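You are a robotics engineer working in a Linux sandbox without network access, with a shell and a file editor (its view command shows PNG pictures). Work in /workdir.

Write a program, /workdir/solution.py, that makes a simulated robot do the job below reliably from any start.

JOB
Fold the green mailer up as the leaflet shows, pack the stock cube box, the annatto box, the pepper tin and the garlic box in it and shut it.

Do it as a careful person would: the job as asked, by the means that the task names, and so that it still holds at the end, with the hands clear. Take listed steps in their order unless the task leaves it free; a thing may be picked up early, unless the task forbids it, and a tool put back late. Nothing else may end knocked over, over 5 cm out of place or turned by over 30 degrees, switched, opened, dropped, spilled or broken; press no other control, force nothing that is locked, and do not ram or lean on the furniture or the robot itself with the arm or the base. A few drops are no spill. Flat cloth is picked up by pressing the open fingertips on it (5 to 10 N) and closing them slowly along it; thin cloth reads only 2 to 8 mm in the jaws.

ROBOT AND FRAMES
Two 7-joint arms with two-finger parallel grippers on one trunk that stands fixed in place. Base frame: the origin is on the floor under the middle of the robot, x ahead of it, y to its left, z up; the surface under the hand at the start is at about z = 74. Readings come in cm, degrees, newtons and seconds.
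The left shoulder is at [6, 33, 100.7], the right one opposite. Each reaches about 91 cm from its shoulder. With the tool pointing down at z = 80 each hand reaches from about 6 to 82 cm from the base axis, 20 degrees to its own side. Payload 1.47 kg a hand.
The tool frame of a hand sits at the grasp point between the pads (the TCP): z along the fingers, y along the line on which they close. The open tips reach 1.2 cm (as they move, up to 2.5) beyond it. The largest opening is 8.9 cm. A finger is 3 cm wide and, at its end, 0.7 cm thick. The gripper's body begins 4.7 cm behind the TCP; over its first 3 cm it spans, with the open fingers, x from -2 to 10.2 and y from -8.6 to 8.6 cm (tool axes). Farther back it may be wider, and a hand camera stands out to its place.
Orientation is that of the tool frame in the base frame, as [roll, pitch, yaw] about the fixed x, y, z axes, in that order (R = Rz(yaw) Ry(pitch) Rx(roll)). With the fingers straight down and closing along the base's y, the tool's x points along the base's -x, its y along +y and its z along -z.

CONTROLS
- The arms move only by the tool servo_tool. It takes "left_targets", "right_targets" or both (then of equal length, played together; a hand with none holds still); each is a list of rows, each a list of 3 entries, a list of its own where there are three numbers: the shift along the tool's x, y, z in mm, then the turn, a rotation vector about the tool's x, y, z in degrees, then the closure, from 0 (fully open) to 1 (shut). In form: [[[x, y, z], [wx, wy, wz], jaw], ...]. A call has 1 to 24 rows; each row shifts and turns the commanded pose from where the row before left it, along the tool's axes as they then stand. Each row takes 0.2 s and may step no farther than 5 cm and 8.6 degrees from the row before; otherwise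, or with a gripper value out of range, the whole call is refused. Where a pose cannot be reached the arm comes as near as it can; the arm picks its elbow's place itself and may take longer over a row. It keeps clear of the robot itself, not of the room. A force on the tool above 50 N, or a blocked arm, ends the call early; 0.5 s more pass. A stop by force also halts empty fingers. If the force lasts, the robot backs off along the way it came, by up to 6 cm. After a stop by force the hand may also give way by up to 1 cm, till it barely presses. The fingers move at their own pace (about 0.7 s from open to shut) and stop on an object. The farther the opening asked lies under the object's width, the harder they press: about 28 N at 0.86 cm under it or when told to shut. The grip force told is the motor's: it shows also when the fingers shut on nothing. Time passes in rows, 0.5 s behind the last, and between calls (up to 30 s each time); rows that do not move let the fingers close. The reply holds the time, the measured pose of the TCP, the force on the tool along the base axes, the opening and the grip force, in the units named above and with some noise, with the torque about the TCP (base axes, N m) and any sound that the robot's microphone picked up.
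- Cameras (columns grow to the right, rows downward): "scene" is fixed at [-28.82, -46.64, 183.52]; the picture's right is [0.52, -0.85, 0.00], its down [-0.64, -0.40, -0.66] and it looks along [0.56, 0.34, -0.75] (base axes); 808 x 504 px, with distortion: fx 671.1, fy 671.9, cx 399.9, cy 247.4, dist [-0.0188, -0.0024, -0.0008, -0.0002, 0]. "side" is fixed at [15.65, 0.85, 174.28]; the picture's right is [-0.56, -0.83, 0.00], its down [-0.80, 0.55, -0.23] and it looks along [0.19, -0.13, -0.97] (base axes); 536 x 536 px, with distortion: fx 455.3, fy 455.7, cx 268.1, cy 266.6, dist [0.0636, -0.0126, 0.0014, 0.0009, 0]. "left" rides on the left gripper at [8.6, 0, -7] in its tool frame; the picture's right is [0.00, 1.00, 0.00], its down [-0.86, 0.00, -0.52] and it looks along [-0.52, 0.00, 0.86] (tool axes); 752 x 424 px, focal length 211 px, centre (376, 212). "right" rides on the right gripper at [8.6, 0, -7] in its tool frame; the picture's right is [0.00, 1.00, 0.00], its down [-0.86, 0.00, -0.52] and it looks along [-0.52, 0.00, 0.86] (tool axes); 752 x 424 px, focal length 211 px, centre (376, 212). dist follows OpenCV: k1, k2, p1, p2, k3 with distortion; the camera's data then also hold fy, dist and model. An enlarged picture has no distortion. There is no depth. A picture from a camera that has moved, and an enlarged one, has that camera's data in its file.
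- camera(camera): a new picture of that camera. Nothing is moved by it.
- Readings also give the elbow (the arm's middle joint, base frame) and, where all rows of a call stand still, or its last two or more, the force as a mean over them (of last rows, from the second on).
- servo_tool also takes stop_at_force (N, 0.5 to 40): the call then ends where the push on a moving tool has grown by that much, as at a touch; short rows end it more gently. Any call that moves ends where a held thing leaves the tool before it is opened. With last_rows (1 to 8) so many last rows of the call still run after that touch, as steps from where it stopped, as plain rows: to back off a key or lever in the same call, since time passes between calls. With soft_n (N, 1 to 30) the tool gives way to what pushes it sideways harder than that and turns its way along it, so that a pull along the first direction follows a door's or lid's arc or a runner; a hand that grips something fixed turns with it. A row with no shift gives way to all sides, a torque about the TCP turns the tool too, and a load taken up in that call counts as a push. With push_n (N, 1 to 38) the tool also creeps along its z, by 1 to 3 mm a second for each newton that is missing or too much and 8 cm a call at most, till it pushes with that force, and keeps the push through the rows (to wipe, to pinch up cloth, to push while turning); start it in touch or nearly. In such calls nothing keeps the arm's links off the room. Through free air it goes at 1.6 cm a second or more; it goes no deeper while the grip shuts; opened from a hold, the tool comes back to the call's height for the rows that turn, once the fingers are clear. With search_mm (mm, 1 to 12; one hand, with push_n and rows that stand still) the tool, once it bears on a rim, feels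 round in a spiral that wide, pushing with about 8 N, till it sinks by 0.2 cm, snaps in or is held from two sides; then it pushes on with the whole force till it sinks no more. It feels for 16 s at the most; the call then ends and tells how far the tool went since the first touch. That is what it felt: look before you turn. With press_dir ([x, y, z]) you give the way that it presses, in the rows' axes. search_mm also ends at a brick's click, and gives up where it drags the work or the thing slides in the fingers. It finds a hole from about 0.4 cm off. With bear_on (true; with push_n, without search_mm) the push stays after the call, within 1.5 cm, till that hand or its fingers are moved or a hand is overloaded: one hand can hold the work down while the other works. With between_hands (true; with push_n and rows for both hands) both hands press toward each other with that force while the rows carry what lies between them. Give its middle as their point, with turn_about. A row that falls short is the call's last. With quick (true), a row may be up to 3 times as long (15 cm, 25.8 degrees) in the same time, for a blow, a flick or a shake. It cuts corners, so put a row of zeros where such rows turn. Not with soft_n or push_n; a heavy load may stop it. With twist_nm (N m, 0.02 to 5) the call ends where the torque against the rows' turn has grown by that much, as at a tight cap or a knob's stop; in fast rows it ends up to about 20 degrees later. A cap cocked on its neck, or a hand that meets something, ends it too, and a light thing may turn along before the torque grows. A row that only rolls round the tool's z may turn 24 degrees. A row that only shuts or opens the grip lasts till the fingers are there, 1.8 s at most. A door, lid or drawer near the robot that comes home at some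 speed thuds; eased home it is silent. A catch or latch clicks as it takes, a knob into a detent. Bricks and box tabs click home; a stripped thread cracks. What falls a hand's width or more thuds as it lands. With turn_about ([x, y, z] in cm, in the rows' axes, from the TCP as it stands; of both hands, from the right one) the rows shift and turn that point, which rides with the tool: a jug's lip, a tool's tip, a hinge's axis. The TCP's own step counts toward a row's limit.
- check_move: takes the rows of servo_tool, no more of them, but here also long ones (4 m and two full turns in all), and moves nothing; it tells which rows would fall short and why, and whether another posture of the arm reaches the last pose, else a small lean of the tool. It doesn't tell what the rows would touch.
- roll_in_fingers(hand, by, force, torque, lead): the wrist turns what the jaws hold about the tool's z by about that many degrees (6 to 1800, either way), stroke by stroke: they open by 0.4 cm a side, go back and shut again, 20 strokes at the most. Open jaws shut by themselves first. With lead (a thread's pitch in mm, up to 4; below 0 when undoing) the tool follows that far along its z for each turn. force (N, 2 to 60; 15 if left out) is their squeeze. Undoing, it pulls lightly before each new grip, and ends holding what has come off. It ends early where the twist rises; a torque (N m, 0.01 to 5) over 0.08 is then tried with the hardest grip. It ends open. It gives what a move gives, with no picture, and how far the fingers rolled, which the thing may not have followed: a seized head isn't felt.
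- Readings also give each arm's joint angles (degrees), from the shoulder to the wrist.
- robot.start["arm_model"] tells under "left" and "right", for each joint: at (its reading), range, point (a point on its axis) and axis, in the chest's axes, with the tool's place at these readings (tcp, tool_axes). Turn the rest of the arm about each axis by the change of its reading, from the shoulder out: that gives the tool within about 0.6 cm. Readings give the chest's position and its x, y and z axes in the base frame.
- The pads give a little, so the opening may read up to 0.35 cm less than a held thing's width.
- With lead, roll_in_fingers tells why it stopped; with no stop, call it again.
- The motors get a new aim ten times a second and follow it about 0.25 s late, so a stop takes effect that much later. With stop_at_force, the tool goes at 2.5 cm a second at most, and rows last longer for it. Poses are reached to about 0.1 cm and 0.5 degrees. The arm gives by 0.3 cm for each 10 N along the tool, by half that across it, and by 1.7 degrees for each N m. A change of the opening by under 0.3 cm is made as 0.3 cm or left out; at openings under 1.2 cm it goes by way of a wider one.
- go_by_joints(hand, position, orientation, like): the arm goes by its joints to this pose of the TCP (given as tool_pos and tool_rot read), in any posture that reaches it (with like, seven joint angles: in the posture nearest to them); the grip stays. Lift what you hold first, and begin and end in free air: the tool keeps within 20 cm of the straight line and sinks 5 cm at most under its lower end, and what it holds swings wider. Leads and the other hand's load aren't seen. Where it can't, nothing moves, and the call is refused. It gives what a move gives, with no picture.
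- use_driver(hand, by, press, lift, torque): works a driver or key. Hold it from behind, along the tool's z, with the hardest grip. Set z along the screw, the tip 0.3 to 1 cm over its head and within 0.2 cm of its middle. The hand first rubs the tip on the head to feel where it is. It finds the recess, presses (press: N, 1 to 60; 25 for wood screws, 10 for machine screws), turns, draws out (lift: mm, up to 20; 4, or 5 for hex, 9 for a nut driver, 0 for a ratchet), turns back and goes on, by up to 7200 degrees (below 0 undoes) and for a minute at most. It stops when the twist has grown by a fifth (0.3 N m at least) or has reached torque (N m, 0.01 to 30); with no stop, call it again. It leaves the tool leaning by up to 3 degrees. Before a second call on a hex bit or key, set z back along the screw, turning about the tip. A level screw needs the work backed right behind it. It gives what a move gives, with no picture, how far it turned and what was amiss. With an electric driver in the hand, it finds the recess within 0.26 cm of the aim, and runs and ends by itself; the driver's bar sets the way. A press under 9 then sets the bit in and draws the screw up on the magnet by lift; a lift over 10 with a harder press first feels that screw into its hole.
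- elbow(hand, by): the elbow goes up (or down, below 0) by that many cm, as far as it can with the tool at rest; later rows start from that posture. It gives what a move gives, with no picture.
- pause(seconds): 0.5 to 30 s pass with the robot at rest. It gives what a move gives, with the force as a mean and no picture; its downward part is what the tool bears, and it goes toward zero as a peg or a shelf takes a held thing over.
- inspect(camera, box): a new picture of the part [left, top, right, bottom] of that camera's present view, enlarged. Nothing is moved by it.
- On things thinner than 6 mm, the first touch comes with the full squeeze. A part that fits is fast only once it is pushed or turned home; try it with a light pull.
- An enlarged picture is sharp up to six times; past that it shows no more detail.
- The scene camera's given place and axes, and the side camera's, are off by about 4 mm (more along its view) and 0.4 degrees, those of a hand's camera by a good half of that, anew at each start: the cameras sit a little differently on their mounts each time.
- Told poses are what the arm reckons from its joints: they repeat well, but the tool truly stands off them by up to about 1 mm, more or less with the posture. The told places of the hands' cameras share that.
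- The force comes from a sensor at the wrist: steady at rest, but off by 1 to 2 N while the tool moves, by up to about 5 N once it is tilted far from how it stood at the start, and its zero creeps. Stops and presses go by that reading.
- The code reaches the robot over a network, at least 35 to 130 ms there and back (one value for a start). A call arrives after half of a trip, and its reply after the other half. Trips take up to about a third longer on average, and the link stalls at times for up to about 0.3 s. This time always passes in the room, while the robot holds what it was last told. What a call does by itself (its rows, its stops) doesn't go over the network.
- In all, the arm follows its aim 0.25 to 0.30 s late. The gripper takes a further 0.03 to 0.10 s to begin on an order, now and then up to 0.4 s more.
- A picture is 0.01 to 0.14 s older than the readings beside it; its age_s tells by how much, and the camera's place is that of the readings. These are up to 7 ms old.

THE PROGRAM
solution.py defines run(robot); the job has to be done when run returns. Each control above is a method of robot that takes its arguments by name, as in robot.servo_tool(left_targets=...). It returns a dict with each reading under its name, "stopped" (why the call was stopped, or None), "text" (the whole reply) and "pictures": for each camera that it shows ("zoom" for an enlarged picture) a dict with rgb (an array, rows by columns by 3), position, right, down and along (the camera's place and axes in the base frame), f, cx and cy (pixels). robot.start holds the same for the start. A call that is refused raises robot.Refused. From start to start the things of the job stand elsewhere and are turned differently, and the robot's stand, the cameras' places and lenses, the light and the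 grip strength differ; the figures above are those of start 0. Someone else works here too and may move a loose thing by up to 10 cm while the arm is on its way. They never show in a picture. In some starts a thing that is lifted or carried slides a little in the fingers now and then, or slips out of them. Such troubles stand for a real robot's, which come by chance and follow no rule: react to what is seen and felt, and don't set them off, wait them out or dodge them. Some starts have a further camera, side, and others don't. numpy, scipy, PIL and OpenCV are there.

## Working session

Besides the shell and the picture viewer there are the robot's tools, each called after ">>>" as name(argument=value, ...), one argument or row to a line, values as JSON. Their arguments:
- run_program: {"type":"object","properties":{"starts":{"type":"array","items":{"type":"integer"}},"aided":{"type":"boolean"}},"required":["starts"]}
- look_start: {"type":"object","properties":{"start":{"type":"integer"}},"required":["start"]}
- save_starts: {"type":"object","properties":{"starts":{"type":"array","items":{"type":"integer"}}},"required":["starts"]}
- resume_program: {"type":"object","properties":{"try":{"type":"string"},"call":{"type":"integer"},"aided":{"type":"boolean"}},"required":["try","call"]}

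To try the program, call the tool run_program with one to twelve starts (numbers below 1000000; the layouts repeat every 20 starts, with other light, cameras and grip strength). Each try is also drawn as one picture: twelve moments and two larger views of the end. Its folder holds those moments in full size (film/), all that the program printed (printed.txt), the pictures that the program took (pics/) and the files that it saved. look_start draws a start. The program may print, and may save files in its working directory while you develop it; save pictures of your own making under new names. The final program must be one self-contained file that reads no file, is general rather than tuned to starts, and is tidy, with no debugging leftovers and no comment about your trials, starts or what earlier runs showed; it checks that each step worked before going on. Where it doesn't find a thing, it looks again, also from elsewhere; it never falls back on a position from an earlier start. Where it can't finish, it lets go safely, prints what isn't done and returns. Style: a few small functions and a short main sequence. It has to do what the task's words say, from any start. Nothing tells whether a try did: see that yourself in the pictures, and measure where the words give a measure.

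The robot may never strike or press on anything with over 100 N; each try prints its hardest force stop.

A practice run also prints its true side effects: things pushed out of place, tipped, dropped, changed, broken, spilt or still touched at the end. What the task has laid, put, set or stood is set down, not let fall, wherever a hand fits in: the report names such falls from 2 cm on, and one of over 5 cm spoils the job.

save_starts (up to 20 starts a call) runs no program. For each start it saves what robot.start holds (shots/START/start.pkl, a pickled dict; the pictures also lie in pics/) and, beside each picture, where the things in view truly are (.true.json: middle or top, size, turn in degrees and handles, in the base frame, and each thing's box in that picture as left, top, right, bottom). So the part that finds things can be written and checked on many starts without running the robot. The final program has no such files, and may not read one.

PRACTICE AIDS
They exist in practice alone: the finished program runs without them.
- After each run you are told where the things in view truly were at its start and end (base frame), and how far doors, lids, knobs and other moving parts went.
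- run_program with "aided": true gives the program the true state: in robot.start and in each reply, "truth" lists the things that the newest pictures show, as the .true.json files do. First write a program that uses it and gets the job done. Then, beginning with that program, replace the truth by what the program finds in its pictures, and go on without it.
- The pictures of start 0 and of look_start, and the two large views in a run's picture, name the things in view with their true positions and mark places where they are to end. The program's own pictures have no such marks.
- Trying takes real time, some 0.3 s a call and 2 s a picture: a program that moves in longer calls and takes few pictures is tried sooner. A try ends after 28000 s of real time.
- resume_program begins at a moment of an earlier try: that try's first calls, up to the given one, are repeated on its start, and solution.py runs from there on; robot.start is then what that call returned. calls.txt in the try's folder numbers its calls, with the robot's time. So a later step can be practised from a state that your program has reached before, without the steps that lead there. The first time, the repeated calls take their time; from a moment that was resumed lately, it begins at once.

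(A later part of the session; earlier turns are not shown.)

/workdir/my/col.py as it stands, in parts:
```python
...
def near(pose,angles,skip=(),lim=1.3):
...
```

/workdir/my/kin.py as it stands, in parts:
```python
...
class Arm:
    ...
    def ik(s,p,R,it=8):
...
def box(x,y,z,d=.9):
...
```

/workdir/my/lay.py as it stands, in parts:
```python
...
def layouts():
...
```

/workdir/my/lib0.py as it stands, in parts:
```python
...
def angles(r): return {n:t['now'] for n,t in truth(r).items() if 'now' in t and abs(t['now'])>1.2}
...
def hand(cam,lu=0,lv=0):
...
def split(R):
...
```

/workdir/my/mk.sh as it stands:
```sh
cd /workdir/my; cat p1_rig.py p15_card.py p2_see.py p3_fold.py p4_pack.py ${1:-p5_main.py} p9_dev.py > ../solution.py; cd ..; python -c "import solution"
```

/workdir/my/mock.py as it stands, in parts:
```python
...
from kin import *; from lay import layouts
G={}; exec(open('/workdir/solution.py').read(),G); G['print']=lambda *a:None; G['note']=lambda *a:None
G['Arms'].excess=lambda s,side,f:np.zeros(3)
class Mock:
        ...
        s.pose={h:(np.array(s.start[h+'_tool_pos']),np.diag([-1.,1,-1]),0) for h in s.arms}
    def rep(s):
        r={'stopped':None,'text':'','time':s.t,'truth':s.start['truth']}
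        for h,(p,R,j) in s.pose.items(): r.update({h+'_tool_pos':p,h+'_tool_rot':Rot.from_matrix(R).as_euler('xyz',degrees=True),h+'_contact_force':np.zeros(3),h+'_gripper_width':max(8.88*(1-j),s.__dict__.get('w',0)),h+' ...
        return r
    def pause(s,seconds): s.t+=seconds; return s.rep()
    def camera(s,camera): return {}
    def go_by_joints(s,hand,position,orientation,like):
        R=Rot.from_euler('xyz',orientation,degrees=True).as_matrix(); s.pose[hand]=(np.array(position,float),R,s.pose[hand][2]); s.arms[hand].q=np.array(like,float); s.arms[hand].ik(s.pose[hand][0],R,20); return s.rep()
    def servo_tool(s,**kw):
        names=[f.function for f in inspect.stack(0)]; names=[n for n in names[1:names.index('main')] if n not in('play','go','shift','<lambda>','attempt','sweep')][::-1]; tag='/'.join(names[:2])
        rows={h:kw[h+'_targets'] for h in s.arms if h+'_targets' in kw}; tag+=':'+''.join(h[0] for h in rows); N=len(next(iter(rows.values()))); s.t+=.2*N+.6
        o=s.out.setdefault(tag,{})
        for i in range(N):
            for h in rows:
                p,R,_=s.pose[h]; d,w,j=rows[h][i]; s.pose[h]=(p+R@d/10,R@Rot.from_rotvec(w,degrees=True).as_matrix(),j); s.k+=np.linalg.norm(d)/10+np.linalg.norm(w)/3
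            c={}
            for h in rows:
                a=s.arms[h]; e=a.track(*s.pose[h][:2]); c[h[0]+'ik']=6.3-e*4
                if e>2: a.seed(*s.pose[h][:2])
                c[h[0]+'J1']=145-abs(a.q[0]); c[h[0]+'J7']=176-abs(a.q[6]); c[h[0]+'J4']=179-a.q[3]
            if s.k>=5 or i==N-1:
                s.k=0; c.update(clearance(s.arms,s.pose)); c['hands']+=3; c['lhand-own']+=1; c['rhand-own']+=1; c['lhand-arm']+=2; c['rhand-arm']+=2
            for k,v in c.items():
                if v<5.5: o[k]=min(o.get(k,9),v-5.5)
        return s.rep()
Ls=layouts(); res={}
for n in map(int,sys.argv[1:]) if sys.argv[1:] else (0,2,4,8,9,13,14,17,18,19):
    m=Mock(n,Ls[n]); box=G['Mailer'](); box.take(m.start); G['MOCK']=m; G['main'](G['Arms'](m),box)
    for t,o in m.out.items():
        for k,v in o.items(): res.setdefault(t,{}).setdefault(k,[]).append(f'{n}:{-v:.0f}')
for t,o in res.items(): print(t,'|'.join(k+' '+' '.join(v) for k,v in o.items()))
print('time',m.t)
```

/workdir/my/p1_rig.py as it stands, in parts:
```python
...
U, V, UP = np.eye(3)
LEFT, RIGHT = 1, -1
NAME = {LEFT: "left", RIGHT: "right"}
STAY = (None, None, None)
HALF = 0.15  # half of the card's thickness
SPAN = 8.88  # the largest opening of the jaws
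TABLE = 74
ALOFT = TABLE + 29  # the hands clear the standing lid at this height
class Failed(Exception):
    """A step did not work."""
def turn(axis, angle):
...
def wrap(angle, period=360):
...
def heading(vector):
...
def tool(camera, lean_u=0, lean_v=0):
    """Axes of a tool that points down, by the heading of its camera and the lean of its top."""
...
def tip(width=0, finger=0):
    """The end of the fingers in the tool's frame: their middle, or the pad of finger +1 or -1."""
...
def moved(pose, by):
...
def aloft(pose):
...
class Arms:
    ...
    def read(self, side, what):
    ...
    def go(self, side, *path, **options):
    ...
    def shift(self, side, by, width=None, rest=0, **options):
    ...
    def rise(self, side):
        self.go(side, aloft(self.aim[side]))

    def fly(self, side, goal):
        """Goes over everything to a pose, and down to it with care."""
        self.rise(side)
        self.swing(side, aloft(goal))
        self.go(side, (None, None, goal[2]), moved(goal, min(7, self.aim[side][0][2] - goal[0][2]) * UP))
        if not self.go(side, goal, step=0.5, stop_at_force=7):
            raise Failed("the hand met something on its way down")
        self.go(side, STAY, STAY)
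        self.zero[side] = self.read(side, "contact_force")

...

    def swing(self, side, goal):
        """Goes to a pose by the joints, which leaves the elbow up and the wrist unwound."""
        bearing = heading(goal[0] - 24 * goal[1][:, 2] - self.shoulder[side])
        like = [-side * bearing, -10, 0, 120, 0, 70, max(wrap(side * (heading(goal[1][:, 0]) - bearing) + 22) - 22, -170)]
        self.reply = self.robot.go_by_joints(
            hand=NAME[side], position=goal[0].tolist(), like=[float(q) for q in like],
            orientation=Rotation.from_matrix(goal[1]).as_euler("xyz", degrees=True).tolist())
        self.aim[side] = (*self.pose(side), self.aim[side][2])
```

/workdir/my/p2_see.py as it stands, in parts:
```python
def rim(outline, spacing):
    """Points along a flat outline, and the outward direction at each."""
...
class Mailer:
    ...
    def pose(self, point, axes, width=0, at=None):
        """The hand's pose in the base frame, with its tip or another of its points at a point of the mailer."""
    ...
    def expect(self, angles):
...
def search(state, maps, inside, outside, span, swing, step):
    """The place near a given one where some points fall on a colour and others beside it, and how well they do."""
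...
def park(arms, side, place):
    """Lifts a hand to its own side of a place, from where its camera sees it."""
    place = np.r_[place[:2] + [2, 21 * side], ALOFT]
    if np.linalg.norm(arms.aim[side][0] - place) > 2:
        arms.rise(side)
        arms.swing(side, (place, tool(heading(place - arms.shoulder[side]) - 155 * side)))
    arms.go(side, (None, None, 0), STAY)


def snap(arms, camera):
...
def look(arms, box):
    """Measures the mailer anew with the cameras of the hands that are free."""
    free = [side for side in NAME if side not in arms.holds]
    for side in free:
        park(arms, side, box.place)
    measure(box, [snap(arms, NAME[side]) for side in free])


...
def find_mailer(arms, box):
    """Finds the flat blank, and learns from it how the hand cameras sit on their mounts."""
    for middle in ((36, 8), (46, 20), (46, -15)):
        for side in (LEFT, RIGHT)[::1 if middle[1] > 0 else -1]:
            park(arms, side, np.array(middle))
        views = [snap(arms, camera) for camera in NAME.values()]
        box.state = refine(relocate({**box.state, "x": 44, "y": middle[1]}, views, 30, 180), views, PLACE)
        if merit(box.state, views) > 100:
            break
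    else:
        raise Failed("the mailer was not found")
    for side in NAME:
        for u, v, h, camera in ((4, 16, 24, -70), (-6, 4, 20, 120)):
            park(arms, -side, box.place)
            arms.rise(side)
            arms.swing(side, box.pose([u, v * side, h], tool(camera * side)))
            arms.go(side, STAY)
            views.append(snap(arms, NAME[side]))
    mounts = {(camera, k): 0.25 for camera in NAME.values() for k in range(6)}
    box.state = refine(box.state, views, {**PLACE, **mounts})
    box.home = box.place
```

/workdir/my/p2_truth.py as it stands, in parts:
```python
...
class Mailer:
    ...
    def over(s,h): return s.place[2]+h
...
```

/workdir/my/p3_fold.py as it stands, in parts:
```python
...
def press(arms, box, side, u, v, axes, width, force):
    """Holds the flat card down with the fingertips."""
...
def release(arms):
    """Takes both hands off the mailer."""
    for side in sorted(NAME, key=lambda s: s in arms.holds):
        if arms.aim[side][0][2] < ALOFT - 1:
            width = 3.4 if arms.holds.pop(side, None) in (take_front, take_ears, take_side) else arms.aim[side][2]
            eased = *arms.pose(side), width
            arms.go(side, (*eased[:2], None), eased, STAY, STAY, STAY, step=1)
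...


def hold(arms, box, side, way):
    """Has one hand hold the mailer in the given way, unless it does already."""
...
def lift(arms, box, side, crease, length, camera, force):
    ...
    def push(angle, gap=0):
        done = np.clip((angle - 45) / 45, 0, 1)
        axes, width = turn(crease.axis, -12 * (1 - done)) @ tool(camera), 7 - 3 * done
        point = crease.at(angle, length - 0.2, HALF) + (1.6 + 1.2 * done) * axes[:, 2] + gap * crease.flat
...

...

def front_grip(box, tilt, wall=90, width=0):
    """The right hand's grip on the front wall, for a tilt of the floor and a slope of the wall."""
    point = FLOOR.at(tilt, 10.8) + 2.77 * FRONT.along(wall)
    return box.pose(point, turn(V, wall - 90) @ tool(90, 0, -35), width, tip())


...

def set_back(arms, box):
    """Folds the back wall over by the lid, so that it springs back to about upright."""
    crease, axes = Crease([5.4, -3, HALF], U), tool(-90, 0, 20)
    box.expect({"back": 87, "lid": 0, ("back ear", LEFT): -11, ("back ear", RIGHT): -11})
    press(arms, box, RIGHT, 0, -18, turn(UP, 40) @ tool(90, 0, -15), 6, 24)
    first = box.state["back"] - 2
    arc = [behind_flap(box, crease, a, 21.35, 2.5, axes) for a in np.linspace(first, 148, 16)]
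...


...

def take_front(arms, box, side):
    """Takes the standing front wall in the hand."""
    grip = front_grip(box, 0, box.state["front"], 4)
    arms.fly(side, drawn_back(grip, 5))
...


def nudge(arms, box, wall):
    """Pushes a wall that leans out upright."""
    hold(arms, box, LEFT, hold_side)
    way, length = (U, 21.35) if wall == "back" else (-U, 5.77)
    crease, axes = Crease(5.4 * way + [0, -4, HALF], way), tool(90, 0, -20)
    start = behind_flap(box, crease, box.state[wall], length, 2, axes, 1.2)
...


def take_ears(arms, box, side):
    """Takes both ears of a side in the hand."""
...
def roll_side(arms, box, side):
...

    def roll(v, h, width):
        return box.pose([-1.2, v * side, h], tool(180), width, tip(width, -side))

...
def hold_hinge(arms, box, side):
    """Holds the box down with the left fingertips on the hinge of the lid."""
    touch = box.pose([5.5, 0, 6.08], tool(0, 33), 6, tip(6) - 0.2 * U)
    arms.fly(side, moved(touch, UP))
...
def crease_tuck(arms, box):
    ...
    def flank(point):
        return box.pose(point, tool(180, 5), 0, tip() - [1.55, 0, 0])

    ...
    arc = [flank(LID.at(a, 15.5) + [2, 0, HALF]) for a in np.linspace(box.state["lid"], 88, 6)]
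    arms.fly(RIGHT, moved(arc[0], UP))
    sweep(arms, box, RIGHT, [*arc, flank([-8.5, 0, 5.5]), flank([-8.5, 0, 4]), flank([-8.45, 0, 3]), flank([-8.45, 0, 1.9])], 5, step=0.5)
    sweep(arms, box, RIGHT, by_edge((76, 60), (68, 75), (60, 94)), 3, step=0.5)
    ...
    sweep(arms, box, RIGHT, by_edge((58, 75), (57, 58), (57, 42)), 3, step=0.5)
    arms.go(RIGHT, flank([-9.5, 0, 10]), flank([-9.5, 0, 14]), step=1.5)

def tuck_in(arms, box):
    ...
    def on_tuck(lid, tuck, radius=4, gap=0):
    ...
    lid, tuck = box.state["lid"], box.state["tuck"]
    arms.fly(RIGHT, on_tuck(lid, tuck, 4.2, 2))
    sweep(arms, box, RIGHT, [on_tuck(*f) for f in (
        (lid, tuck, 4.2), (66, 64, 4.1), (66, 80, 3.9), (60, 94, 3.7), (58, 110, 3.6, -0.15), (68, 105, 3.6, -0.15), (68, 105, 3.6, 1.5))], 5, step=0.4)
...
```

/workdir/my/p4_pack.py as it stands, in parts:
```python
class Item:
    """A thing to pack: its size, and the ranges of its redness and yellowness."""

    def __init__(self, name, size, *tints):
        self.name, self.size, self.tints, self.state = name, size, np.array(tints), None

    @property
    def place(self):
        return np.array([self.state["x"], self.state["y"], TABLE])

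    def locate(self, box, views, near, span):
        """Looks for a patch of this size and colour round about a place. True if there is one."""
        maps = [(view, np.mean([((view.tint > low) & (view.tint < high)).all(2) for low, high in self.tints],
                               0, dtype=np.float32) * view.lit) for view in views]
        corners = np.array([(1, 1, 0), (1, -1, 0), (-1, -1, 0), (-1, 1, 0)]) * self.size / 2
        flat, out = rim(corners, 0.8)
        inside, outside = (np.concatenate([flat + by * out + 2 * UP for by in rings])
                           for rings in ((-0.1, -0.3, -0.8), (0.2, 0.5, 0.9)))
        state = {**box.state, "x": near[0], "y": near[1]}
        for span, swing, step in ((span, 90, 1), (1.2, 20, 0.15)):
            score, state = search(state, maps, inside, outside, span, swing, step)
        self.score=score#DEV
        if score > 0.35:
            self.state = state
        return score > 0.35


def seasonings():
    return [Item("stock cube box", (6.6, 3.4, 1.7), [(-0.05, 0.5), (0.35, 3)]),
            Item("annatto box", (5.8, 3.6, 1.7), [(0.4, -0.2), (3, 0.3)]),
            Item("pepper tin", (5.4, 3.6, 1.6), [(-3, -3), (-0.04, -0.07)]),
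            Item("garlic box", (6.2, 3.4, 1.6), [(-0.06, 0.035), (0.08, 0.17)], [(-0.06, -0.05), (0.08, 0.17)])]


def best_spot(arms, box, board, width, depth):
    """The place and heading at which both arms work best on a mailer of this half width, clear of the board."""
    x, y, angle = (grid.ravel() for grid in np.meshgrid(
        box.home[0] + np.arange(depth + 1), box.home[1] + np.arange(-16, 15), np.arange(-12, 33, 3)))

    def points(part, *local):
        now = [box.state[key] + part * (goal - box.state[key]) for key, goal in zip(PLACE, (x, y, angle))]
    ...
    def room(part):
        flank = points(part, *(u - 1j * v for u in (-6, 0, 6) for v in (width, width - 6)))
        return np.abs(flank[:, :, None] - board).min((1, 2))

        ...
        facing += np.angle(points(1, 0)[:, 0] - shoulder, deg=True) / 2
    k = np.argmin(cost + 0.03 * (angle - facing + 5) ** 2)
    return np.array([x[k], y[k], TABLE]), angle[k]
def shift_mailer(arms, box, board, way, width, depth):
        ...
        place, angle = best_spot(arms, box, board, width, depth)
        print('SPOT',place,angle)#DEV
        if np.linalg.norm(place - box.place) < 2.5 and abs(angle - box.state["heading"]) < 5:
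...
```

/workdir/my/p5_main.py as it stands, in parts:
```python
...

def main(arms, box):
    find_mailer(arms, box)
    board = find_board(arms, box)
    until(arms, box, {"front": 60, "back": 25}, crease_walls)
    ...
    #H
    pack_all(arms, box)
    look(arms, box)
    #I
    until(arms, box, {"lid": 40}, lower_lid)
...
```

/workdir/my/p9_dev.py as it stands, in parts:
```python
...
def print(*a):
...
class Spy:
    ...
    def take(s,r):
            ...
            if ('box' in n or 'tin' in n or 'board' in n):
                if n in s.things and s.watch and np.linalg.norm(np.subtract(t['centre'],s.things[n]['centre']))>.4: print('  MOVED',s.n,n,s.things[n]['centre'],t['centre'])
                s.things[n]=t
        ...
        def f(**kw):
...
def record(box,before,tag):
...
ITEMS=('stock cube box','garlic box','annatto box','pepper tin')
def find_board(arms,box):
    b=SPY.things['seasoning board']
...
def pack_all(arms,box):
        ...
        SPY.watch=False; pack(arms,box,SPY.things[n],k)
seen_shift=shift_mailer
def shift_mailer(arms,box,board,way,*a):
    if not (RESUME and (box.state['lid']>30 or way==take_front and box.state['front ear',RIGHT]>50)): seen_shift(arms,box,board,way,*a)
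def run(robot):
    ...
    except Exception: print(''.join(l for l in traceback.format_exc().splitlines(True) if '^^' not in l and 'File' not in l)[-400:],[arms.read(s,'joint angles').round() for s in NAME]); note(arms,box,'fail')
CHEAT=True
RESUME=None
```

View /workdir/my/m.png

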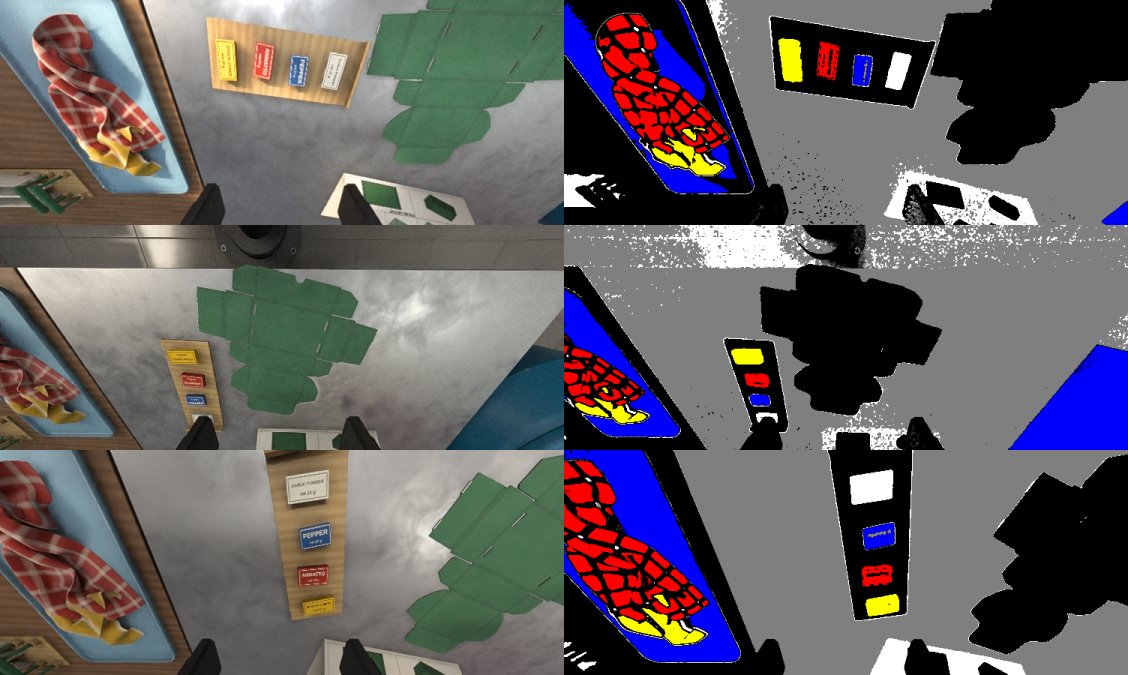

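```bash
cd /workdir && python - <<'E'
p='my/p4_pack.py'; s=open(p).read()
mid=s[s.index("def best_spot"):]
s='''class Item:
    """A thing to find by its size and by the ranges of its redness and yellowness."""

    def __init__(self, name, size, *tints):
        self.name, self.size, self.tints = name, size, np.array(tints)
        self.place = self.heading = None

    def outline(self):
        return rim(np.array([(1, 1, 0), (1, -1, 0), (-1, -1, 0), (-1, 1, 0)]) * self.size / 2, self.size[0] / 8)

    def locate(self, box, views, near, span):
        """Looks for it round about a place. True if one of the pictures shows it."""
        flat, out = self.outline()
        inside, outside = (np.concatenate([flat + by * out + (self.size[2] + 0.3) * UP for by in rings])
                           for rings in ((-0.1, -0.3, -0.8), (0.2, 0.5, 0.9)))
        best = least = 0.35
        for view in views:
            colour = np.mean([((view.tint > low) & (view.tint < high)).all(2) for low, high in self.tints], 0)
            colour = cv2.morphologyEx(np.float32(colour * view.lit), cv2.MORPH_CLOSE, np.ones((4, 4), np.uint8))
            state = {**box.state, "x": near[0], "y": near[1]}
            for grid in ((span, 90, 1), (1.2, 20, 0.15)):
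                score, state = search(state, [(view, colour)], inside, outside, *grid)
            if score > best:
                best, self.place, self.heading = score, np.array([state["x"], state["y"], TABLE]), state["heading"]
        spot_note(self,best)#DEV
        return best > least


def find_items(arms, box):
    """Finds the board to the right of the mailer, and the things on it."""
    board = Item("seasoning board", (30, 12, 1), [(0.08, 0.15), (0.25, 0.45)])
    items = [Item("stock cube box", (6.6, 3.4, 1.7), [(-0.05, 0.5), (0.35, 3)]),
             Item("annatto box", (5.8, 3.6, 1.7), [(0.3, -0.2), (3, 0.24)]),
             Item("pepper tin", (5.4, 3.6, 1.6), [(-3, -3), (-0.04, -0.07)]),
             Item("garlic box", (6.2, 3.4, 1.6), [(-0.06, 0.035), (0.08, 0.17)], [(-0.06, -0.05), (0.08, 0.17)])]
    views = []
    for beside in ([2, -16, 0], [15, -6, 0], [12, -22, 0], [4, -2, 0]):
        park(arms, RIGHT, box.place + beside)
        views.append(snap(arms, "right"))
        if len(views) > 1 and board.locate(box, views, box.place + [10, -33, 0], 20) and all(
                item.locate(box, views, board.place, 15) for item in items):
            return board, items
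    raise Failed("the things to pack were not found")


'''.replace("np.ones((4, 4)","np.ones((3, 3)")+mid+'''def over(place, camera, h, width):
    """The hand's pose over a place on the table, leaning as it must to keep clear of the lid."""
    axes = turn(UP, camera) @ tool(0, 14)
    return place + h * UP - axes @ tip(3.5), axes, width


def beside_box(box, camera, h, width):
    return over(box.place - 24 * box.axes[:, 1], camera, h, width)


def grip_heading(arms, box, item):
    """Of the two ways to take a thing, the one that suits the wrist and keeps the camera off the leaflet."""
    bearing = heading(item.place - arms.shoulder[RIGHT])

    def cost(camera):
        way = turn(UP, camera) @ U
        reach = np.linalg.norm((item.place + 6 * way - arms.shoulder[RIGHT])[:2])
        leaflet = np.linalg.norm((item.place + 13 * way - box.home - 33 * U) / [1, 2.5, 1])
        return (max(24 - reach, reach - 64, 0) + max(abs(camera - bearing) - 165, 0) / 5 + 2 * max(14 - leaflet, 0)
                - camera / 360)

    return min((bearing + wrap(item.heading + flip - bearing - 22) + 22 for flip in (0, 180)), key=cost)


def pick(arms, box, item):
    """Takes a thing across its width, after a last look from just above it."""
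    for _ in range(4):
        seen, camera = item.place, grip_heading(arms, box, item)
        arms.fly(RIGHT, beside_box(box, np.clip(camera, -120, 190), 14, SPAN))
        arms.go(RIGHT, over(seen, camera, 14, SPAN), over(seen, camera, 7, SPAN), STAY, STAY, step=3)
        if not item.locate(box, [snap(arms, "right")], seen, 3):
            seek(arms, box, item)
        elif np.linalg.norm(item.place - seen) < 2 and abs(wrap(item.heading - camera, 180)) < 15:
            break
        arms.go(RIGHT, over(seen, camera, 14, SPAN), beside_box(box, np.clip(camera, -120, 190), 14, SPAN))
    camera, width = camera + wrap(item.heading - camera, 180), item.size[1] + 1.6
    arms.go(RIGHT, over(item.place, camera, 4.5, width), STAY, STAY, step=1)
    if not arms.go(RIGHT, over(item.place, camera, 0.6, width), step=0.3, stop_at_force=4):
        arms.shift(RIGHT, 0.3 * UP)
    arms.go(RIGHT, (None, None, 0), STAY, STAY)
    print('w',arms.read(RIGHT,'gripper_width'),arms.aim[RIGHT][0][2]-76.4)#DEV
    arms.holds[RIGHT] = pick
    arms.go(RIGHT, over(item.place, camera, 4.2, 0), step=1)
    check_grip(arms, item)
    return camera


def seek(arms, box, item):
    """Looks from farther off, and from several sides, for a thing that is not where it was."""
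    for aside in ([-2, 21, 0], [-6, 12, 0], [4, 27, 0]):
        park(arms, RIGHT, item.place + aside)
        if item.locate(box, [snap(arms, "right")], item.place, 14):
            return
    raise Failed(f"the {item.name} was not found")


def check_grip(arms, item):
    if arms.read(RIGHT, "gripper_width") < 1:
        del arms.holds[RIGHT]
        raise Failed(f"the {item.name} is not in the hand")


def put_in(arms, box, item, v):
    """Carries a thing low over the table into the mailer, and sets it down by touch."""
    camera = pick(arms, box, item)
    for angle in np.linspace(np.clip(camera, -120, 190), box.state["heading"] + 180, 3):
        arms.go(RIGHT, beside_box(box, angle, 4.2, 0), step=2.5)
    look(arms, box)
    path = [box.pose(point, tool(180, -14)) for point in (
        (-3, -14, 4.2), (-3, -13.5, 7.6), (-3, v, 7.6), (0.2, v, 7.6), (0.2, v, 5), (0.2, v, 0.3))]
    arms.go(RIGHT, *path[:-1], step=2.5)
    check_grip(arms, item)
    arms.go(RIGHT, path[-1], step=0.3, stop_at_force=3)
    print('set',arms.aim[RIGHT][0][2]-76.4)#DEV
    arms.go(RIGHT, (None, None, arms.read(RIGHT, "gripper_width") + 1.2), STAY, STAY, STAY)
    del arms.holds[RIGHT]
    arms.go(RIGHT, *[(place, None, None) for place, _, _ in path[3:1:-1]], step=1.5)


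'''
s=s.replace("        return np.abs(flank[:, :, None] - board).min((1, 2))","        return np.abs(flank[:, :, None] - fence).min((1, 2))")
s=s.replace("np.arange(-12, 33, 3)))\n","np.arange(-12, 33, 3)))\n    fence = (board.outline()[0] @ turn(UP, board.heading).T + board.place) @ [1, 1j, 0]\n")
open(p,'w').write(s)

p='my/p3_fold.py'; s=open(p).read()
s=s.replace("""    def roll(v, h, width):
        return box.pose([-1.2, v * side, h], tool(180), width""","""    def roll(v, h, width, lean=0):
        return box.pose([-1.2, v * side, h], tool(180, 0, lean * side), width""")
s=s.replace('''def set_back(arms, box):''','''def hold_flap(arms, box, side):
    """Holds the mailer down by the far end of its right side."""
    press(arms, box, side, 0, -18, turn(UP, 40) @ tool(90, 0, -15), 6, 24)


def set_back(arms, box):''').replace("    press(arms, box, RIGHT, 0, -18, turn(UP, 40) @ tool(90, 0, -15), 6, 24)\n","")
s=s.replace("""    box.expect({"back": 87,""","""    hold(arms, box, RIGHT, hold_flap)\n    box.expect({"back": 87,""")
a=s.index("def nudge"); b=s.index("def take_ears")
s=s[:a]+s[a:b].replace("hold(arms, box, LEFT, hold_side)","hold(arms, box, XX, hold_flap)\n    box.expect({wall: 87})").replace("RIGHT","LEFT").replace("XX","RIGHT").replace("[0, -4, HALF], way), tool(90, 0, -20)","[0, 3, HALF], way), tool(-90, 0, 10)")+s[b:]
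open(p,'w').write(s)

p='my/p2_see.py'; s=open(p).read()
s=s.replace("""    place = np.r_[place[:2] + [2, 21 * side], ALOFT]
""","""    way = place[:2] + [2, 21 * side] - arms.shoulder[side][:2]
    place = np.r_[arms.shoulder[side][:2] + way * np.clip(1, *np.divide([26, 61], np.linalg.norm(way))), ALOFT]
""")
s=s.replace("""    measure(box, [snap(arms, NAME[side]) for side in free])
""","""    views = [snap(arms, NAME[side]) for side in free]
    measure(box, views)
    return views
""")
open(p,'w').write(s)

p='my/p5_main.py'; s=open(p).read()
s='''def attempt(arms, box, step, *details):
    """Does a step and looks at what came of it."""
    print('STEP',arms.robot.n,step.__name__,*[getattr(d,'name',d) for d in details])#DEV
    try:
        step(arms, box, *details)
    except (Failed, arms.robot.Refused) as why:
        print("Trying again:", why)
        release(arms)
    return look(arms, box)


def until(arms, box, least, step, *details):
    """Does a step, again if need be, until the pictures show the panels at least at the given angles."""
    tries = 0
    while any(box.state[panel] < angle for panel, angle in least.items()):
        if (tries := tries + 1) > 3:
            raise Failed(f"{step.__name__.replace('_', ' ')} did not work")
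        attempt(arms, box, step, *details)


def pack(arms, box, item, v):
    """Puts a thing in, again if need be, until the pictures show it in the mailer."""
    if np.linalg.norm(item.place-box.place)<7: return#DEV
    if not any(item.locate(box, attempt(arms, box, put_in, item, v), box.place, 5) for _ in range(4)):
        raise Failed(f"the {item.name} is not in the mailer")


'''+s[s.index("def main"):].replace("board = find_board(arms, box)","board, items = find_items(arms, box)").replace("""    pack_all(arms, box)
    look(arms, box)
""","""    for item, v in zip(items, (3, -3, -3, 3)):
        pack(arms, box, item, v)
""")
import re; s=re.sub(r"    #[A-J]\n","",s)
open(p,'w').write(s)

p='my/p9_dev.py'; s=open(p).read()
a=s.index("def find_board"); b=s.index("seen_shift=")
s=s[:a]+'''seen_items=find_items
def find_items(arms,box):
    if RESUME:
        its=[Item.__new__(Item) for d in box.items]
        for i,d in zip(its,box.items): i.__dict__=d
        return its[0],its[1:]
    b,its=seen_items(arms,box); box.items=[i.__dict__ for i in [b]+its]; record(box,None,'ITEMS'); return b,its
def spot_note(it,score):
    T=SPY.things.get(it.name)
    if T and it.place is not None:
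        e=(it.place-T['centre'])@turn(UP,it.heading); a=wrap(it.heading-T['yaw'],90)
        if score<.6 or abs(e[:2]).max()>.4 or abs(a)>4: print('  spot',it.name[:7],'%.2f'%score,e[:2],'%.0f'%a)
'''+s[b:]
s=s.replace("if n in s.things and s.watch and np","if n in s.things and s.arms.holds.get(RIGHT)!=pick and np")
open(p,'w').write(s)

p='my/mock.py'; s=open(p).read()
s=s.replace("    def camera(s,camera): return {}\n","")
s=s.replace("s.arms[hand].ik(s.pose[hand][0],R,20); return s.rep()","""e=s.arms[hand].ik(s.pose[hand][0],R,25)
        if e>.1: o=s.out.setdefault(s.tag()+':'+hand[0],{}); o['SWING']=min(o.get('SWING',9),-e*4)
        return s.rep()
    def tag(s):
        names=[f.function for f in inspect.stack(0)]; names=[n for n in names[2:names.index('main')] if n not in('play','go','shift','<lambda>','<genexpr>','attempt','sweep','until','hold','pack')][::-1]; return '/'.join(names[:2])""")
a=s.index("        names=[f.function for f in inspect.stack(0)]; names=[n for n in names[1:"); b=s.index("        rows={h:kw")
s=s[:a]+"        tag=s.tag()\n"+s[b:]
s=s.replace("max(8.88*(1-j),s.__dict__.get('w',0))","max(8.88*(1-j),1.1)")
a=s.index("Ls=layouts()")
s=s[:a]+'''Ls=layouts(); res={}
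def measure(box,views):
    box.state.update(box.hoped)
    if ('back ear',-1) in box.hoped and 'back' not in box.hoped: box.state.update(back=70,front=79)
    box.hoped={}
def find_mailer(arms,box):
    m=Ls[arms.robot.n]['green mailer']; T=dict(x=m['centre'][0],y=m['centre'][1],heading=G['wrap'](m['yaw']+90))
    G.update(refine=lambda s,*a:{**s,**T},relocate=lambda s,*a:s,merit=lambda *a:999); G['seen_find'](arms,box)
def locate(it,box,views,near,span):
    L=Ls[G['MOCK'].n]; P=np.array([L[k]['centre'] for k in G['ITEMS']])
    it.place,it.heading=(P.mean(0),G['heading'](P[1]-P[0])) if 'board' in it.name else (np.array(L[it.name]['centre']),L[it.name]['yaw']); it.place[2]=74; return True
G.update(measure=measure,find_mailer=find_mailer,snap=lambda *a:None,record=lambda *a:None); G['Item'].locate=locate
def one(n):
    m=Mock(n,Ls[n]); G['MOCK']=m; G['main'](G['Arms'](m),G['Mailer']()); return m.out
import multiprocessing
ns=list(map(int,sys.argv[1:])) or range(20)
for n,out in zip(ns,multiprocessing.Pool(2).map(one,ns,1)):
    for t,o in out.items():
        for k,v in o.items(): res.setdefault(t,{}).setdefault(k,[]).append(f'{n}:{-v:.0f}')
for t,o in res.items(): print(t,'|'.join(k+' '+' '.join(sorted(v,key=lambda e:-int(e.split(':')[1]))[:6])+(f' +{len(v)-6}' if len(v)>6 else '') for k,v in o.items()))
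'''
open(p,'w').write(s)
E
sh my/mk.sh && export OMP_NUM_THREADS=1 OPENBLAS_NUM_THREADS=1 && time python my/mock.py
```

```text
multiprocessing.pool.RemoteTraceback: 
"""
Traceback (most recent call last):
  File "/workdir/my/mock.py", line 51, in one
    m=Mock(n,Ls[n]); G['MOCK']=m; G['main'](G['Arms'](m),G['Mailer']()); return m.out
                                  ~~~~~~~~~^^^^^^^^^^^^^^^^^^^^^^^^^^^^
  File "<string>", line 1035, in main
  File "/workdir/my/mock.py", line 45, in find_mailer
    G.update(refine=lambda s,*a:{**s,**T},relocate=lambda s,*a:s,merit=lambda *a:999); G['seen_find'](arms,box)
                                                                                       ~~~~~~~~~~~~~~^^^^^^^^^^
  File "<string>", line 454, in find_mailer
  File "<string>", line 424, in park
  File "<string>", line 150, in rise
  File "<string>", line 144, in go
  File "<string>", line 108, in play
  File "/workdir/my/mock.py", line 34, in servo_tool
    s.k=0; c.update(clearance(s.arms,s.pose)); c['hands']+=3; c['lhand-own']+=1; c['rhand-own']+=1; c['lhand-arm']+=2; c['rhand-arm']+=2
                    ~~~~~~~~~^^^^^^^^^^^^^^^
  File "/workdir/my/kin.py", line 67, in clearance
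    G={h:np.concatenate(gripper(j))@R.T+p for h,(p,R,j) in poses.items()}; S={h:arms[h].spheres() for h in arms}; o={}
                                                                                ~~~~~~~~~~~~~~~^^
  File "/workdir/my/kin.py", line 49, in spheres
    P=s.pts; out=[]
      ^^^^^
AttributeError: 'Arm' object has no attribute 'pts'
"""

The above exception was the direct cause of the following exception:

Traceback (most recent call last):
  File "/workdir/my/mock.py", line 54, in <module>
    for n,out in zip(ns,multiprocessing.Pool(2).map(one,ns,1)):
                        ~~~~~~~~~~~~~~~~~~~~~~~~~~~^^^^^^^^^^
AttributeError: 'Arm' object has no attribute 'pts'

real	0m0.451s
user	0m0.417s
sys	0m0.118s
```

```bash
cd /workdir && sed -i 's/^    def rep(s):/        for h,a in s.arms.items(): a.seed(*s.pose[h][:2])\n    def rep(s):/' my/mock.py && export OMP_NUM_THREADS=1 OPENBLAS_NUM_THREADS=1 && time python my/mock.py 2>&1 | tail -70
```

```text
find_mailer/find_mailer:r rJ7 5:2 12:2 0:1|rJ1 1:27 6:27|SWING 18:69|rik 18:74
crease_walls/lift:r rhand-arm 2:5 3:5 9:5 11:5 19:5 5:4 +14|arms 11:6 19:6 9:5 2:3 3:3 7:2 +13|rik 18:2 19:1
crease_walls:r rhand-arm 9:4 11:4 19:4 2:3 3:3 14:3 +14
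look/park:l lJ4 9:3 14:3 0:2 5:2 1:1 2:1 +7|lik 19:6
look/park:r arms 3:5 9:5 10:5 11:5 14:5 15:5 +14|rhand-arm 3:4 9:4 10:4 15:4 18:4 2:3 +14|rJ1 2:8|rik 2:4
fold_ear:r hands 0:0 1:0 2:0 3:0 4:0 5:0 +14|arms 0:0 4:0 17:0
fold_ear:l lJ4 9:4 14:4 5:3 0:2 2:2 3:2 +7|arms 9:1 16:0
fold_wing:r rhand-arm 0:1 1:1 2:1 3:1 4:1 5:1 +14
crease_tuck/fly:r arms 3:7 9:7 14:7 18:7 2:6 5:6 +14|rhand-arm 3:6 9:6 14:6 18:6 2:5 5:5 +14
find_items/find_items:r rJ1 6:27 1:26|rJ7 5:1
set_back:l lJ4 14:7 16:5 1:1 7:1 5:0|lhand-own 14:1|arms 14:1|lhand-arm 17:1
roll_side:l lJ7 8:3 13:3 19:3 6:2 3:1 7:1 +6
crease_tuck:r arms 19:3 3:1 7:1 9:1 10:1 11:1 +4|rhand-arm 19:0
tuck_in/fly:r arms 19:3 3:1 10:1 11:1 13:1 15:1 +3|rhand-arm 19:2
tuck_in:r arms 19:2 11:1 18:1 3:0 7:0 9:0 +3
tuck_in/release:r arms 19:2 3:1 10:1 11:1 13:1 15:1 +3|rhand-arm 19:0
tuck_in/release:l arms 19:2 3:1 10:1 11:1 13:1 15:1 +3|rhand-arm 19:0
shift_mailer/shift_mailer:r rJ1 15:35 12:27 5:15|rik 15:12|rJ7 15:1
set_back/release:l arms 14:1
set_back/release:r arms 14:1
lower_lid/fly:r hands 14:1
set_back/fly:l SWING 19:8|lik 19:7
real	0m53.400s
user	1m43.333s
sys	0m0.454s
```

```bash
cd /workdir && python - <<'E'
p='my/p1_rig.py'; s=open(p).read()
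s=s.replace('''        """Goes to a pose by the joints, which leaves the elbow up and the wrist unwound."""
        bearing = heading(goal[0] - 24 * goal[1][:, 2] - self.shoulder[side])
''','''        """Goes by the joints to a pose, or as near as is handy. This leaves the elbow up and the wrist unwound."""
        self.rise(side)
        goal = self.handy(side, goal)
        bearing = heading(self.wrist(side, goal))
''').replace('''    def swing(self''','''    def wrist(self, side, pose):
        """The level way from the shoulder to the wrist."""
        return (pose[0] - 24 * pose[1][:, 2] - self.shoulder[side]) * [1, 1, 0]

    def handy(self, side, pose):
        way = self.wrist(side, pose)
        return moved(pose, way * (np.clip(1, *np.divide([26, 62], np.linalg.norm(way))) - 1))

    def swing(self''').replace("""        self.rise(side)
        self.swing(side, aloft(goal))""","""        self.swing(side, aloft(goal))""").replace("""        self.go(side, aloft(self.aim[side]))
""","""        now = self.aim[side]
        if now[0][2] < ALOFT - 1:
            self.go(side, moved(now, min(7, ALOFT - now[0][2]) * UP), self.handy(side, aloft(now)))
""")
open(p,'w').write(s)
p='my/p2_see.py'; s=open(p).read()
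a=s.index("    way = place[:2] + [2, 21"); b=s.index("    arms.go(side, (None, None, 0), STAY)")
s=s[:a]+'''    place = np.r_[place[:2] + [2, 21 * side], ALOFT]
    goal = arms.handy(side, (place, tool(heading(place - arms.shoulder[side]) - 150 * side)))
    if np.linalg.norm(arms.aim[side][0] - goal[0]) > 2:
        arms.swing(side, goal)
'''+s[b:]
a=s.index("        for u, v, h, camera in ((4"); b=s.index("            arms.go(side, STAY)")
s=s[:a]+'''        park(arms, -side, box.place + 10 * side * -V)
        for h, aside in ((24, -90), (17, 90)):
            axes = tool(heading(box.place - arms.shoulder[side]) + aside * side)
            arms.swing(side, (box.place + box.axes @ [4, 0, h] + 5 * axes[:, 0], axes))
'''.replace("+ 10 * side * -V","- 10 * side * V")+s[b:]
open(p,'w').write(s)
p='my/p3_fold.py'; s=open(p).read()
s=s.replace("-12 * (1 - done)) @ tool(camera), 7","-12 * (1 - done)) @ tool(camera, 0, -25 * done), 7")
s=s.replace("""    arms.fly(RIGHT, moved(arc[0], UP))
""","""    arms.fly(RIGHT, moved(arc[0], box.axes @ [-5, -10, 3]))
    arms.go(RIGHT, moved(arc[0], 2 * UP))
""").replace("""    arms.fly(RIGHT, on_tuck(lid, tuck, 4.2, 2))
""","""    arms.fly(RIGHT, moved(on_tuck(lid, tuck, 4.2, 4), -10 * box.axes[:, 1]))
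    arms.go(RIGHT, on_tuck(lid, tuck, 4.2, 2))
""")
open(p,'w').write(s)
p='my/p4_pack.py'; s=open(p).read()
s=s.replace("(angle - facing + 5) ** 2","(angle - facing) ** 2").replace("        print('SPOT',place,angle)#DEV","        print('SPOT',box.place[:2],round(box.state['heading']),'->',place[:2],angle,*[((arms.shoulder[s]-place)@turn(UP,angle))[:2].round() for s in NAME])#DEV")
open(p,'w').write(s)
p='my/mock.py'; s=open(p).read()
s=s.replace("G['print']=lambda *a:None","G['print']=lambda *a:a[0]=='SPOT' and sys.argv[1:] and print(G['MOCK'].n,*a[1:])")
open(p,'w').write(s)
E
sh my/mk.sh; export OMP_NUM_THREADS=1 OPENBLAS_NUM_THREADS=1;  python my/mock.py 0 5 9 12 14 15 19 2>&1 | sort -s -n -k1,1 | tail -70
```

```text
0 [34.1  6.5] -6 -> [40.1 10.5] 6 [-32.  26.] [-38. -40.]
0 [40.1 10.5] 6 -> [41.1 11.5] 9 [-31.  27.] [-42. -38.]
0 [40.1 10.5] 6 -> [37.1 10.5] 9 [-27.  27.] [-38. -38.]
0 [37.1 10.5] 9 -> [37.1 10.5] 9 [-27.  27.] [-38. -38.]
crease_walls/lift:r rhand-arm 19:4 9:3 14:2 15:2 0:1 5:1 +1|arms 9:5 19:4
look/park:r arms 5:3 9:3 14:3 15:3 19:3 12:2 +1|rhand-arm 5:2 9:2 14:2 15:2 19:2 12:1
shift_mailer/shift_mailer:r rJ1 15:36 12:28 0:22|rik 15:8
fold_ear:r hands 0:0 5:0 9:0 12:0 14:0 15:0 +1
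fold_wing:r rhand-arm 0:1 5:1 9:1 12:1 14:1 15:1 +1
crease_tuck:r arms 19:5 9:4 14:4 15:4 5:3 12:3 +1|rhand-arm 19:4 9:2 15:2 0:1 5:1 12:1 +1
look/park:l lJ4 9:3 14:3 5:2 15:0
set_back:l lJ4 14:7 5:0|lhand-own 14:1|arms 14:1
fold_ear:l arms 9:1 5:0 15:0|lJ4 9:4 14:4 5:2
lower_lid/fly:r hands 14:2 9:1 5:0 15:0
set_back/release:l arms 14:1
set_back/release:r arms 14:1
roll_side:l lJ7 19:2 15:1
tuck_in:r arms 19:2
tuck_in/release:r arms 19:2
tuck_in/release:l arms 19:2
5 [33.3 14.6] -3 -> [42.3 23.6] 18 [-32.  20.] [-52. -43.]
5 [42.3 23.6] 18 -> [43.3 23.6] 21 [-31.  22.] [-55. -39.]
5 [42.3 23.6] 18 -> [36.3 22.6] 21 [-25.  21.] [-48. -41.]
5 [36.3 22.6] 21 -> [36.3 22.6] 21 [-25.  21.] [-48. -41.]
9 [40.1 22.7] -19 -> [40.1 29.7] 21 [-31.  15.] [-54. -46.]
9 [40.1 29.7] 21 -> [40.1 28.7] 18 [-31.  15.] [-52. -48.]
9 [40.1 29.7] 21 -> [40.1 24.7] 24 [-28.  21.] [-55. -39.]
9 [40.1 24.7] 24 -> [40.1 24.7] 24 [-28.  21.] [-55. -39.]
12 [33.1  4.7] -8 -> [44.1 18.7] 18 [-32.  25.] [-52. -37.]
12 [44.1 18.7] 18 -> [44.1 17.7] 15 [-33.  25.] [-50. -39.]
12 [44.1 18.7] 18 -> [36.1 18.7] 18 [-24.  23.] [-45. -40.]
12 [36.1 18.7] 18 -> [36.1 18.7] 18 [-24.  23.] [-45. -40.]
14 [31.1 28.2] 3 -> [38.1 27.2] 12 [-30.  12.] [-44. -52.]
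14 [38.1 27.2] 12 -> [38.1 27.2] 12 [-30.  12.] [-44. -52.]
14 [38.1 27.2] 12 -> [34.1 27.2] 27 [-22.  18.] [-52. -41.]
14 [34.1 27.2] 27 -> [34.1 27.2] 27 [-22.  18.] [-52. -41.]
15 [37.4 13.9] -12 -> [43.4 21.9] 18 [-32.  22.] [-53. -41.]
15 [43.4 21.9] 18 -> [44.4 21.9] 21 [-32.  24.] [-56. -37.]
15 [43.4 21.9] 18 -> [40.4 22.9] 21 [-28.  22.] [-52. -40.]
15 [40.4 22.9] 21 -> [40.4 22.9] 21 [-28.  22.] [-52. -40.]
19 [49.9 24.7] -13 -> [49.9 18.7] 15 [-39.  25.] [-56. -39.]
19 [49.9 18.7] 15 -> [49.9 17.7] 15 [-38.  26.] [-56. -38.]
19 [49.9 18.7] 15 -> [49.9 17.7] 15 [-38.  26.] [-56. -38.]
```

```bash
cd /workdir && python - <<'E'
p='my/p3_fold.py'; s=open(p).read()
def rep(a,b):
    global s
    assert a in s,a
    s=s.replace(a,b)
rep("""        axes, width = turn(crease.axis, -12 * (1 - done)) @ tool(camera, 0, -25 * done), 7 - 3 * done
""","""        axes = turn(crease.axis, -12 * (1 - done)) @ tool(camera, 0, np.interp(angle, [15, 55], [0, -20]))
        width = 7 - 3 * done
""")
rep("wall=90, width=0):","wall=90, width=0, lean=-35):"); rep("tool(90, 0, -35), width","tool(90, 0, lean), width")
rep("def take_front(arms, box, side):","def take_front(arms, box, side, lean=-35):"); rep('box.state["front"], 4)','box.state["front"], 4, lean)')
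rep("def nudge(",'''def take_front_from_above(arms, box, side):
    take_front(arms, box, side, -10)


def nudge(''')
rep("in (take_front, take_ears, take_side) else","in GRIPS else")
s+='GRIPS = take_front, take_front_from_above, take_ears, take_side\n\n\n'
rep("box.pose([5.5, 0, 6.08], tool(0, 33), 6, tip(6) - 0.2 * U)","box.pose([5.5, 1.5, 6.08], tool(0, 33), 6.5, tip(6.5) - 0.2 * U)")
rep("box.pose(point, tool(180, 5), 0,","box.pose(point - 1.5 * V, tool(180, 5, -6), 0,")
rep("flank([-9.5, 0, 14]), step=1.5)","flank([-10.5, 0, 12]), flank([-10.5, -10, 14]), step=1.5)")
open(p,'w').write(s)
p='my/p5_main.py'; s=open(p).read(); rep("take_front,","take_front_from_above,"); open(p,'w').write(s)
p='my/p9_dev.py'; s=open(p).read(); rep("way==take_front","way!=take_side"); rep("CHEAT=True","CHEAT=False"); open(p,'w').write(s)
E
sh my/mk.sh; export OMP_NUM_THREADS=1 OPENBLAS_NUM_THREADS=1;  python my/mock.py 2>&1 | tail -70
```

```text
crease_walls/lift:r rhand-arm 9:4 11:4 19:4 2:3 3:3 0:2 +14|arms 11:6 9:5 19:4 2:3 3:2
fold_ear:r hands 0:0 1:0 2:0 3:0 4:0 5:0 +14
fold_wing:r rhand-arm 0:1 1:1 2:1 3:1 4:1 5:1 +14
look/park:l lJ4 9:3 14:3 5:2 1:1 2:1 3:1 +4
set_back:l lJ4 14:7 16:5 1:1 7:1 5:0|lhand-own 14:1|arms 14:1|lhand-arm 17:1
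fold_ear:l lJ4 9:4 14:4 5:2 1:1 2:1 3:1 +1|arms 9:1 3:0 5:0 10:0 15:0 16:0 +1
roll_side:l lJ7 11:3 13:3 1:2 2:2 19:2 10:1 +5
look/park:r rJ1 2:4|rik 2:8
lower_lid/fly:r hands 14:2 9:1 16:1 3:0 5:0 15:0
crease_tuck:r arms 10:2 3:1 9:1 11:1 13:1 14:1 +5|rhand-arm 10:1 11:0 13:0 19:0
tuck_in/release:r arms 19:1 10:0
tuck_in/release:l arms 19:1 10:0
crease_walls:r rhand-arm 11:0
set_back/release:l arms 14:1
set_back/release:r arms 14:1
tuck_in:r arms 19:1
```

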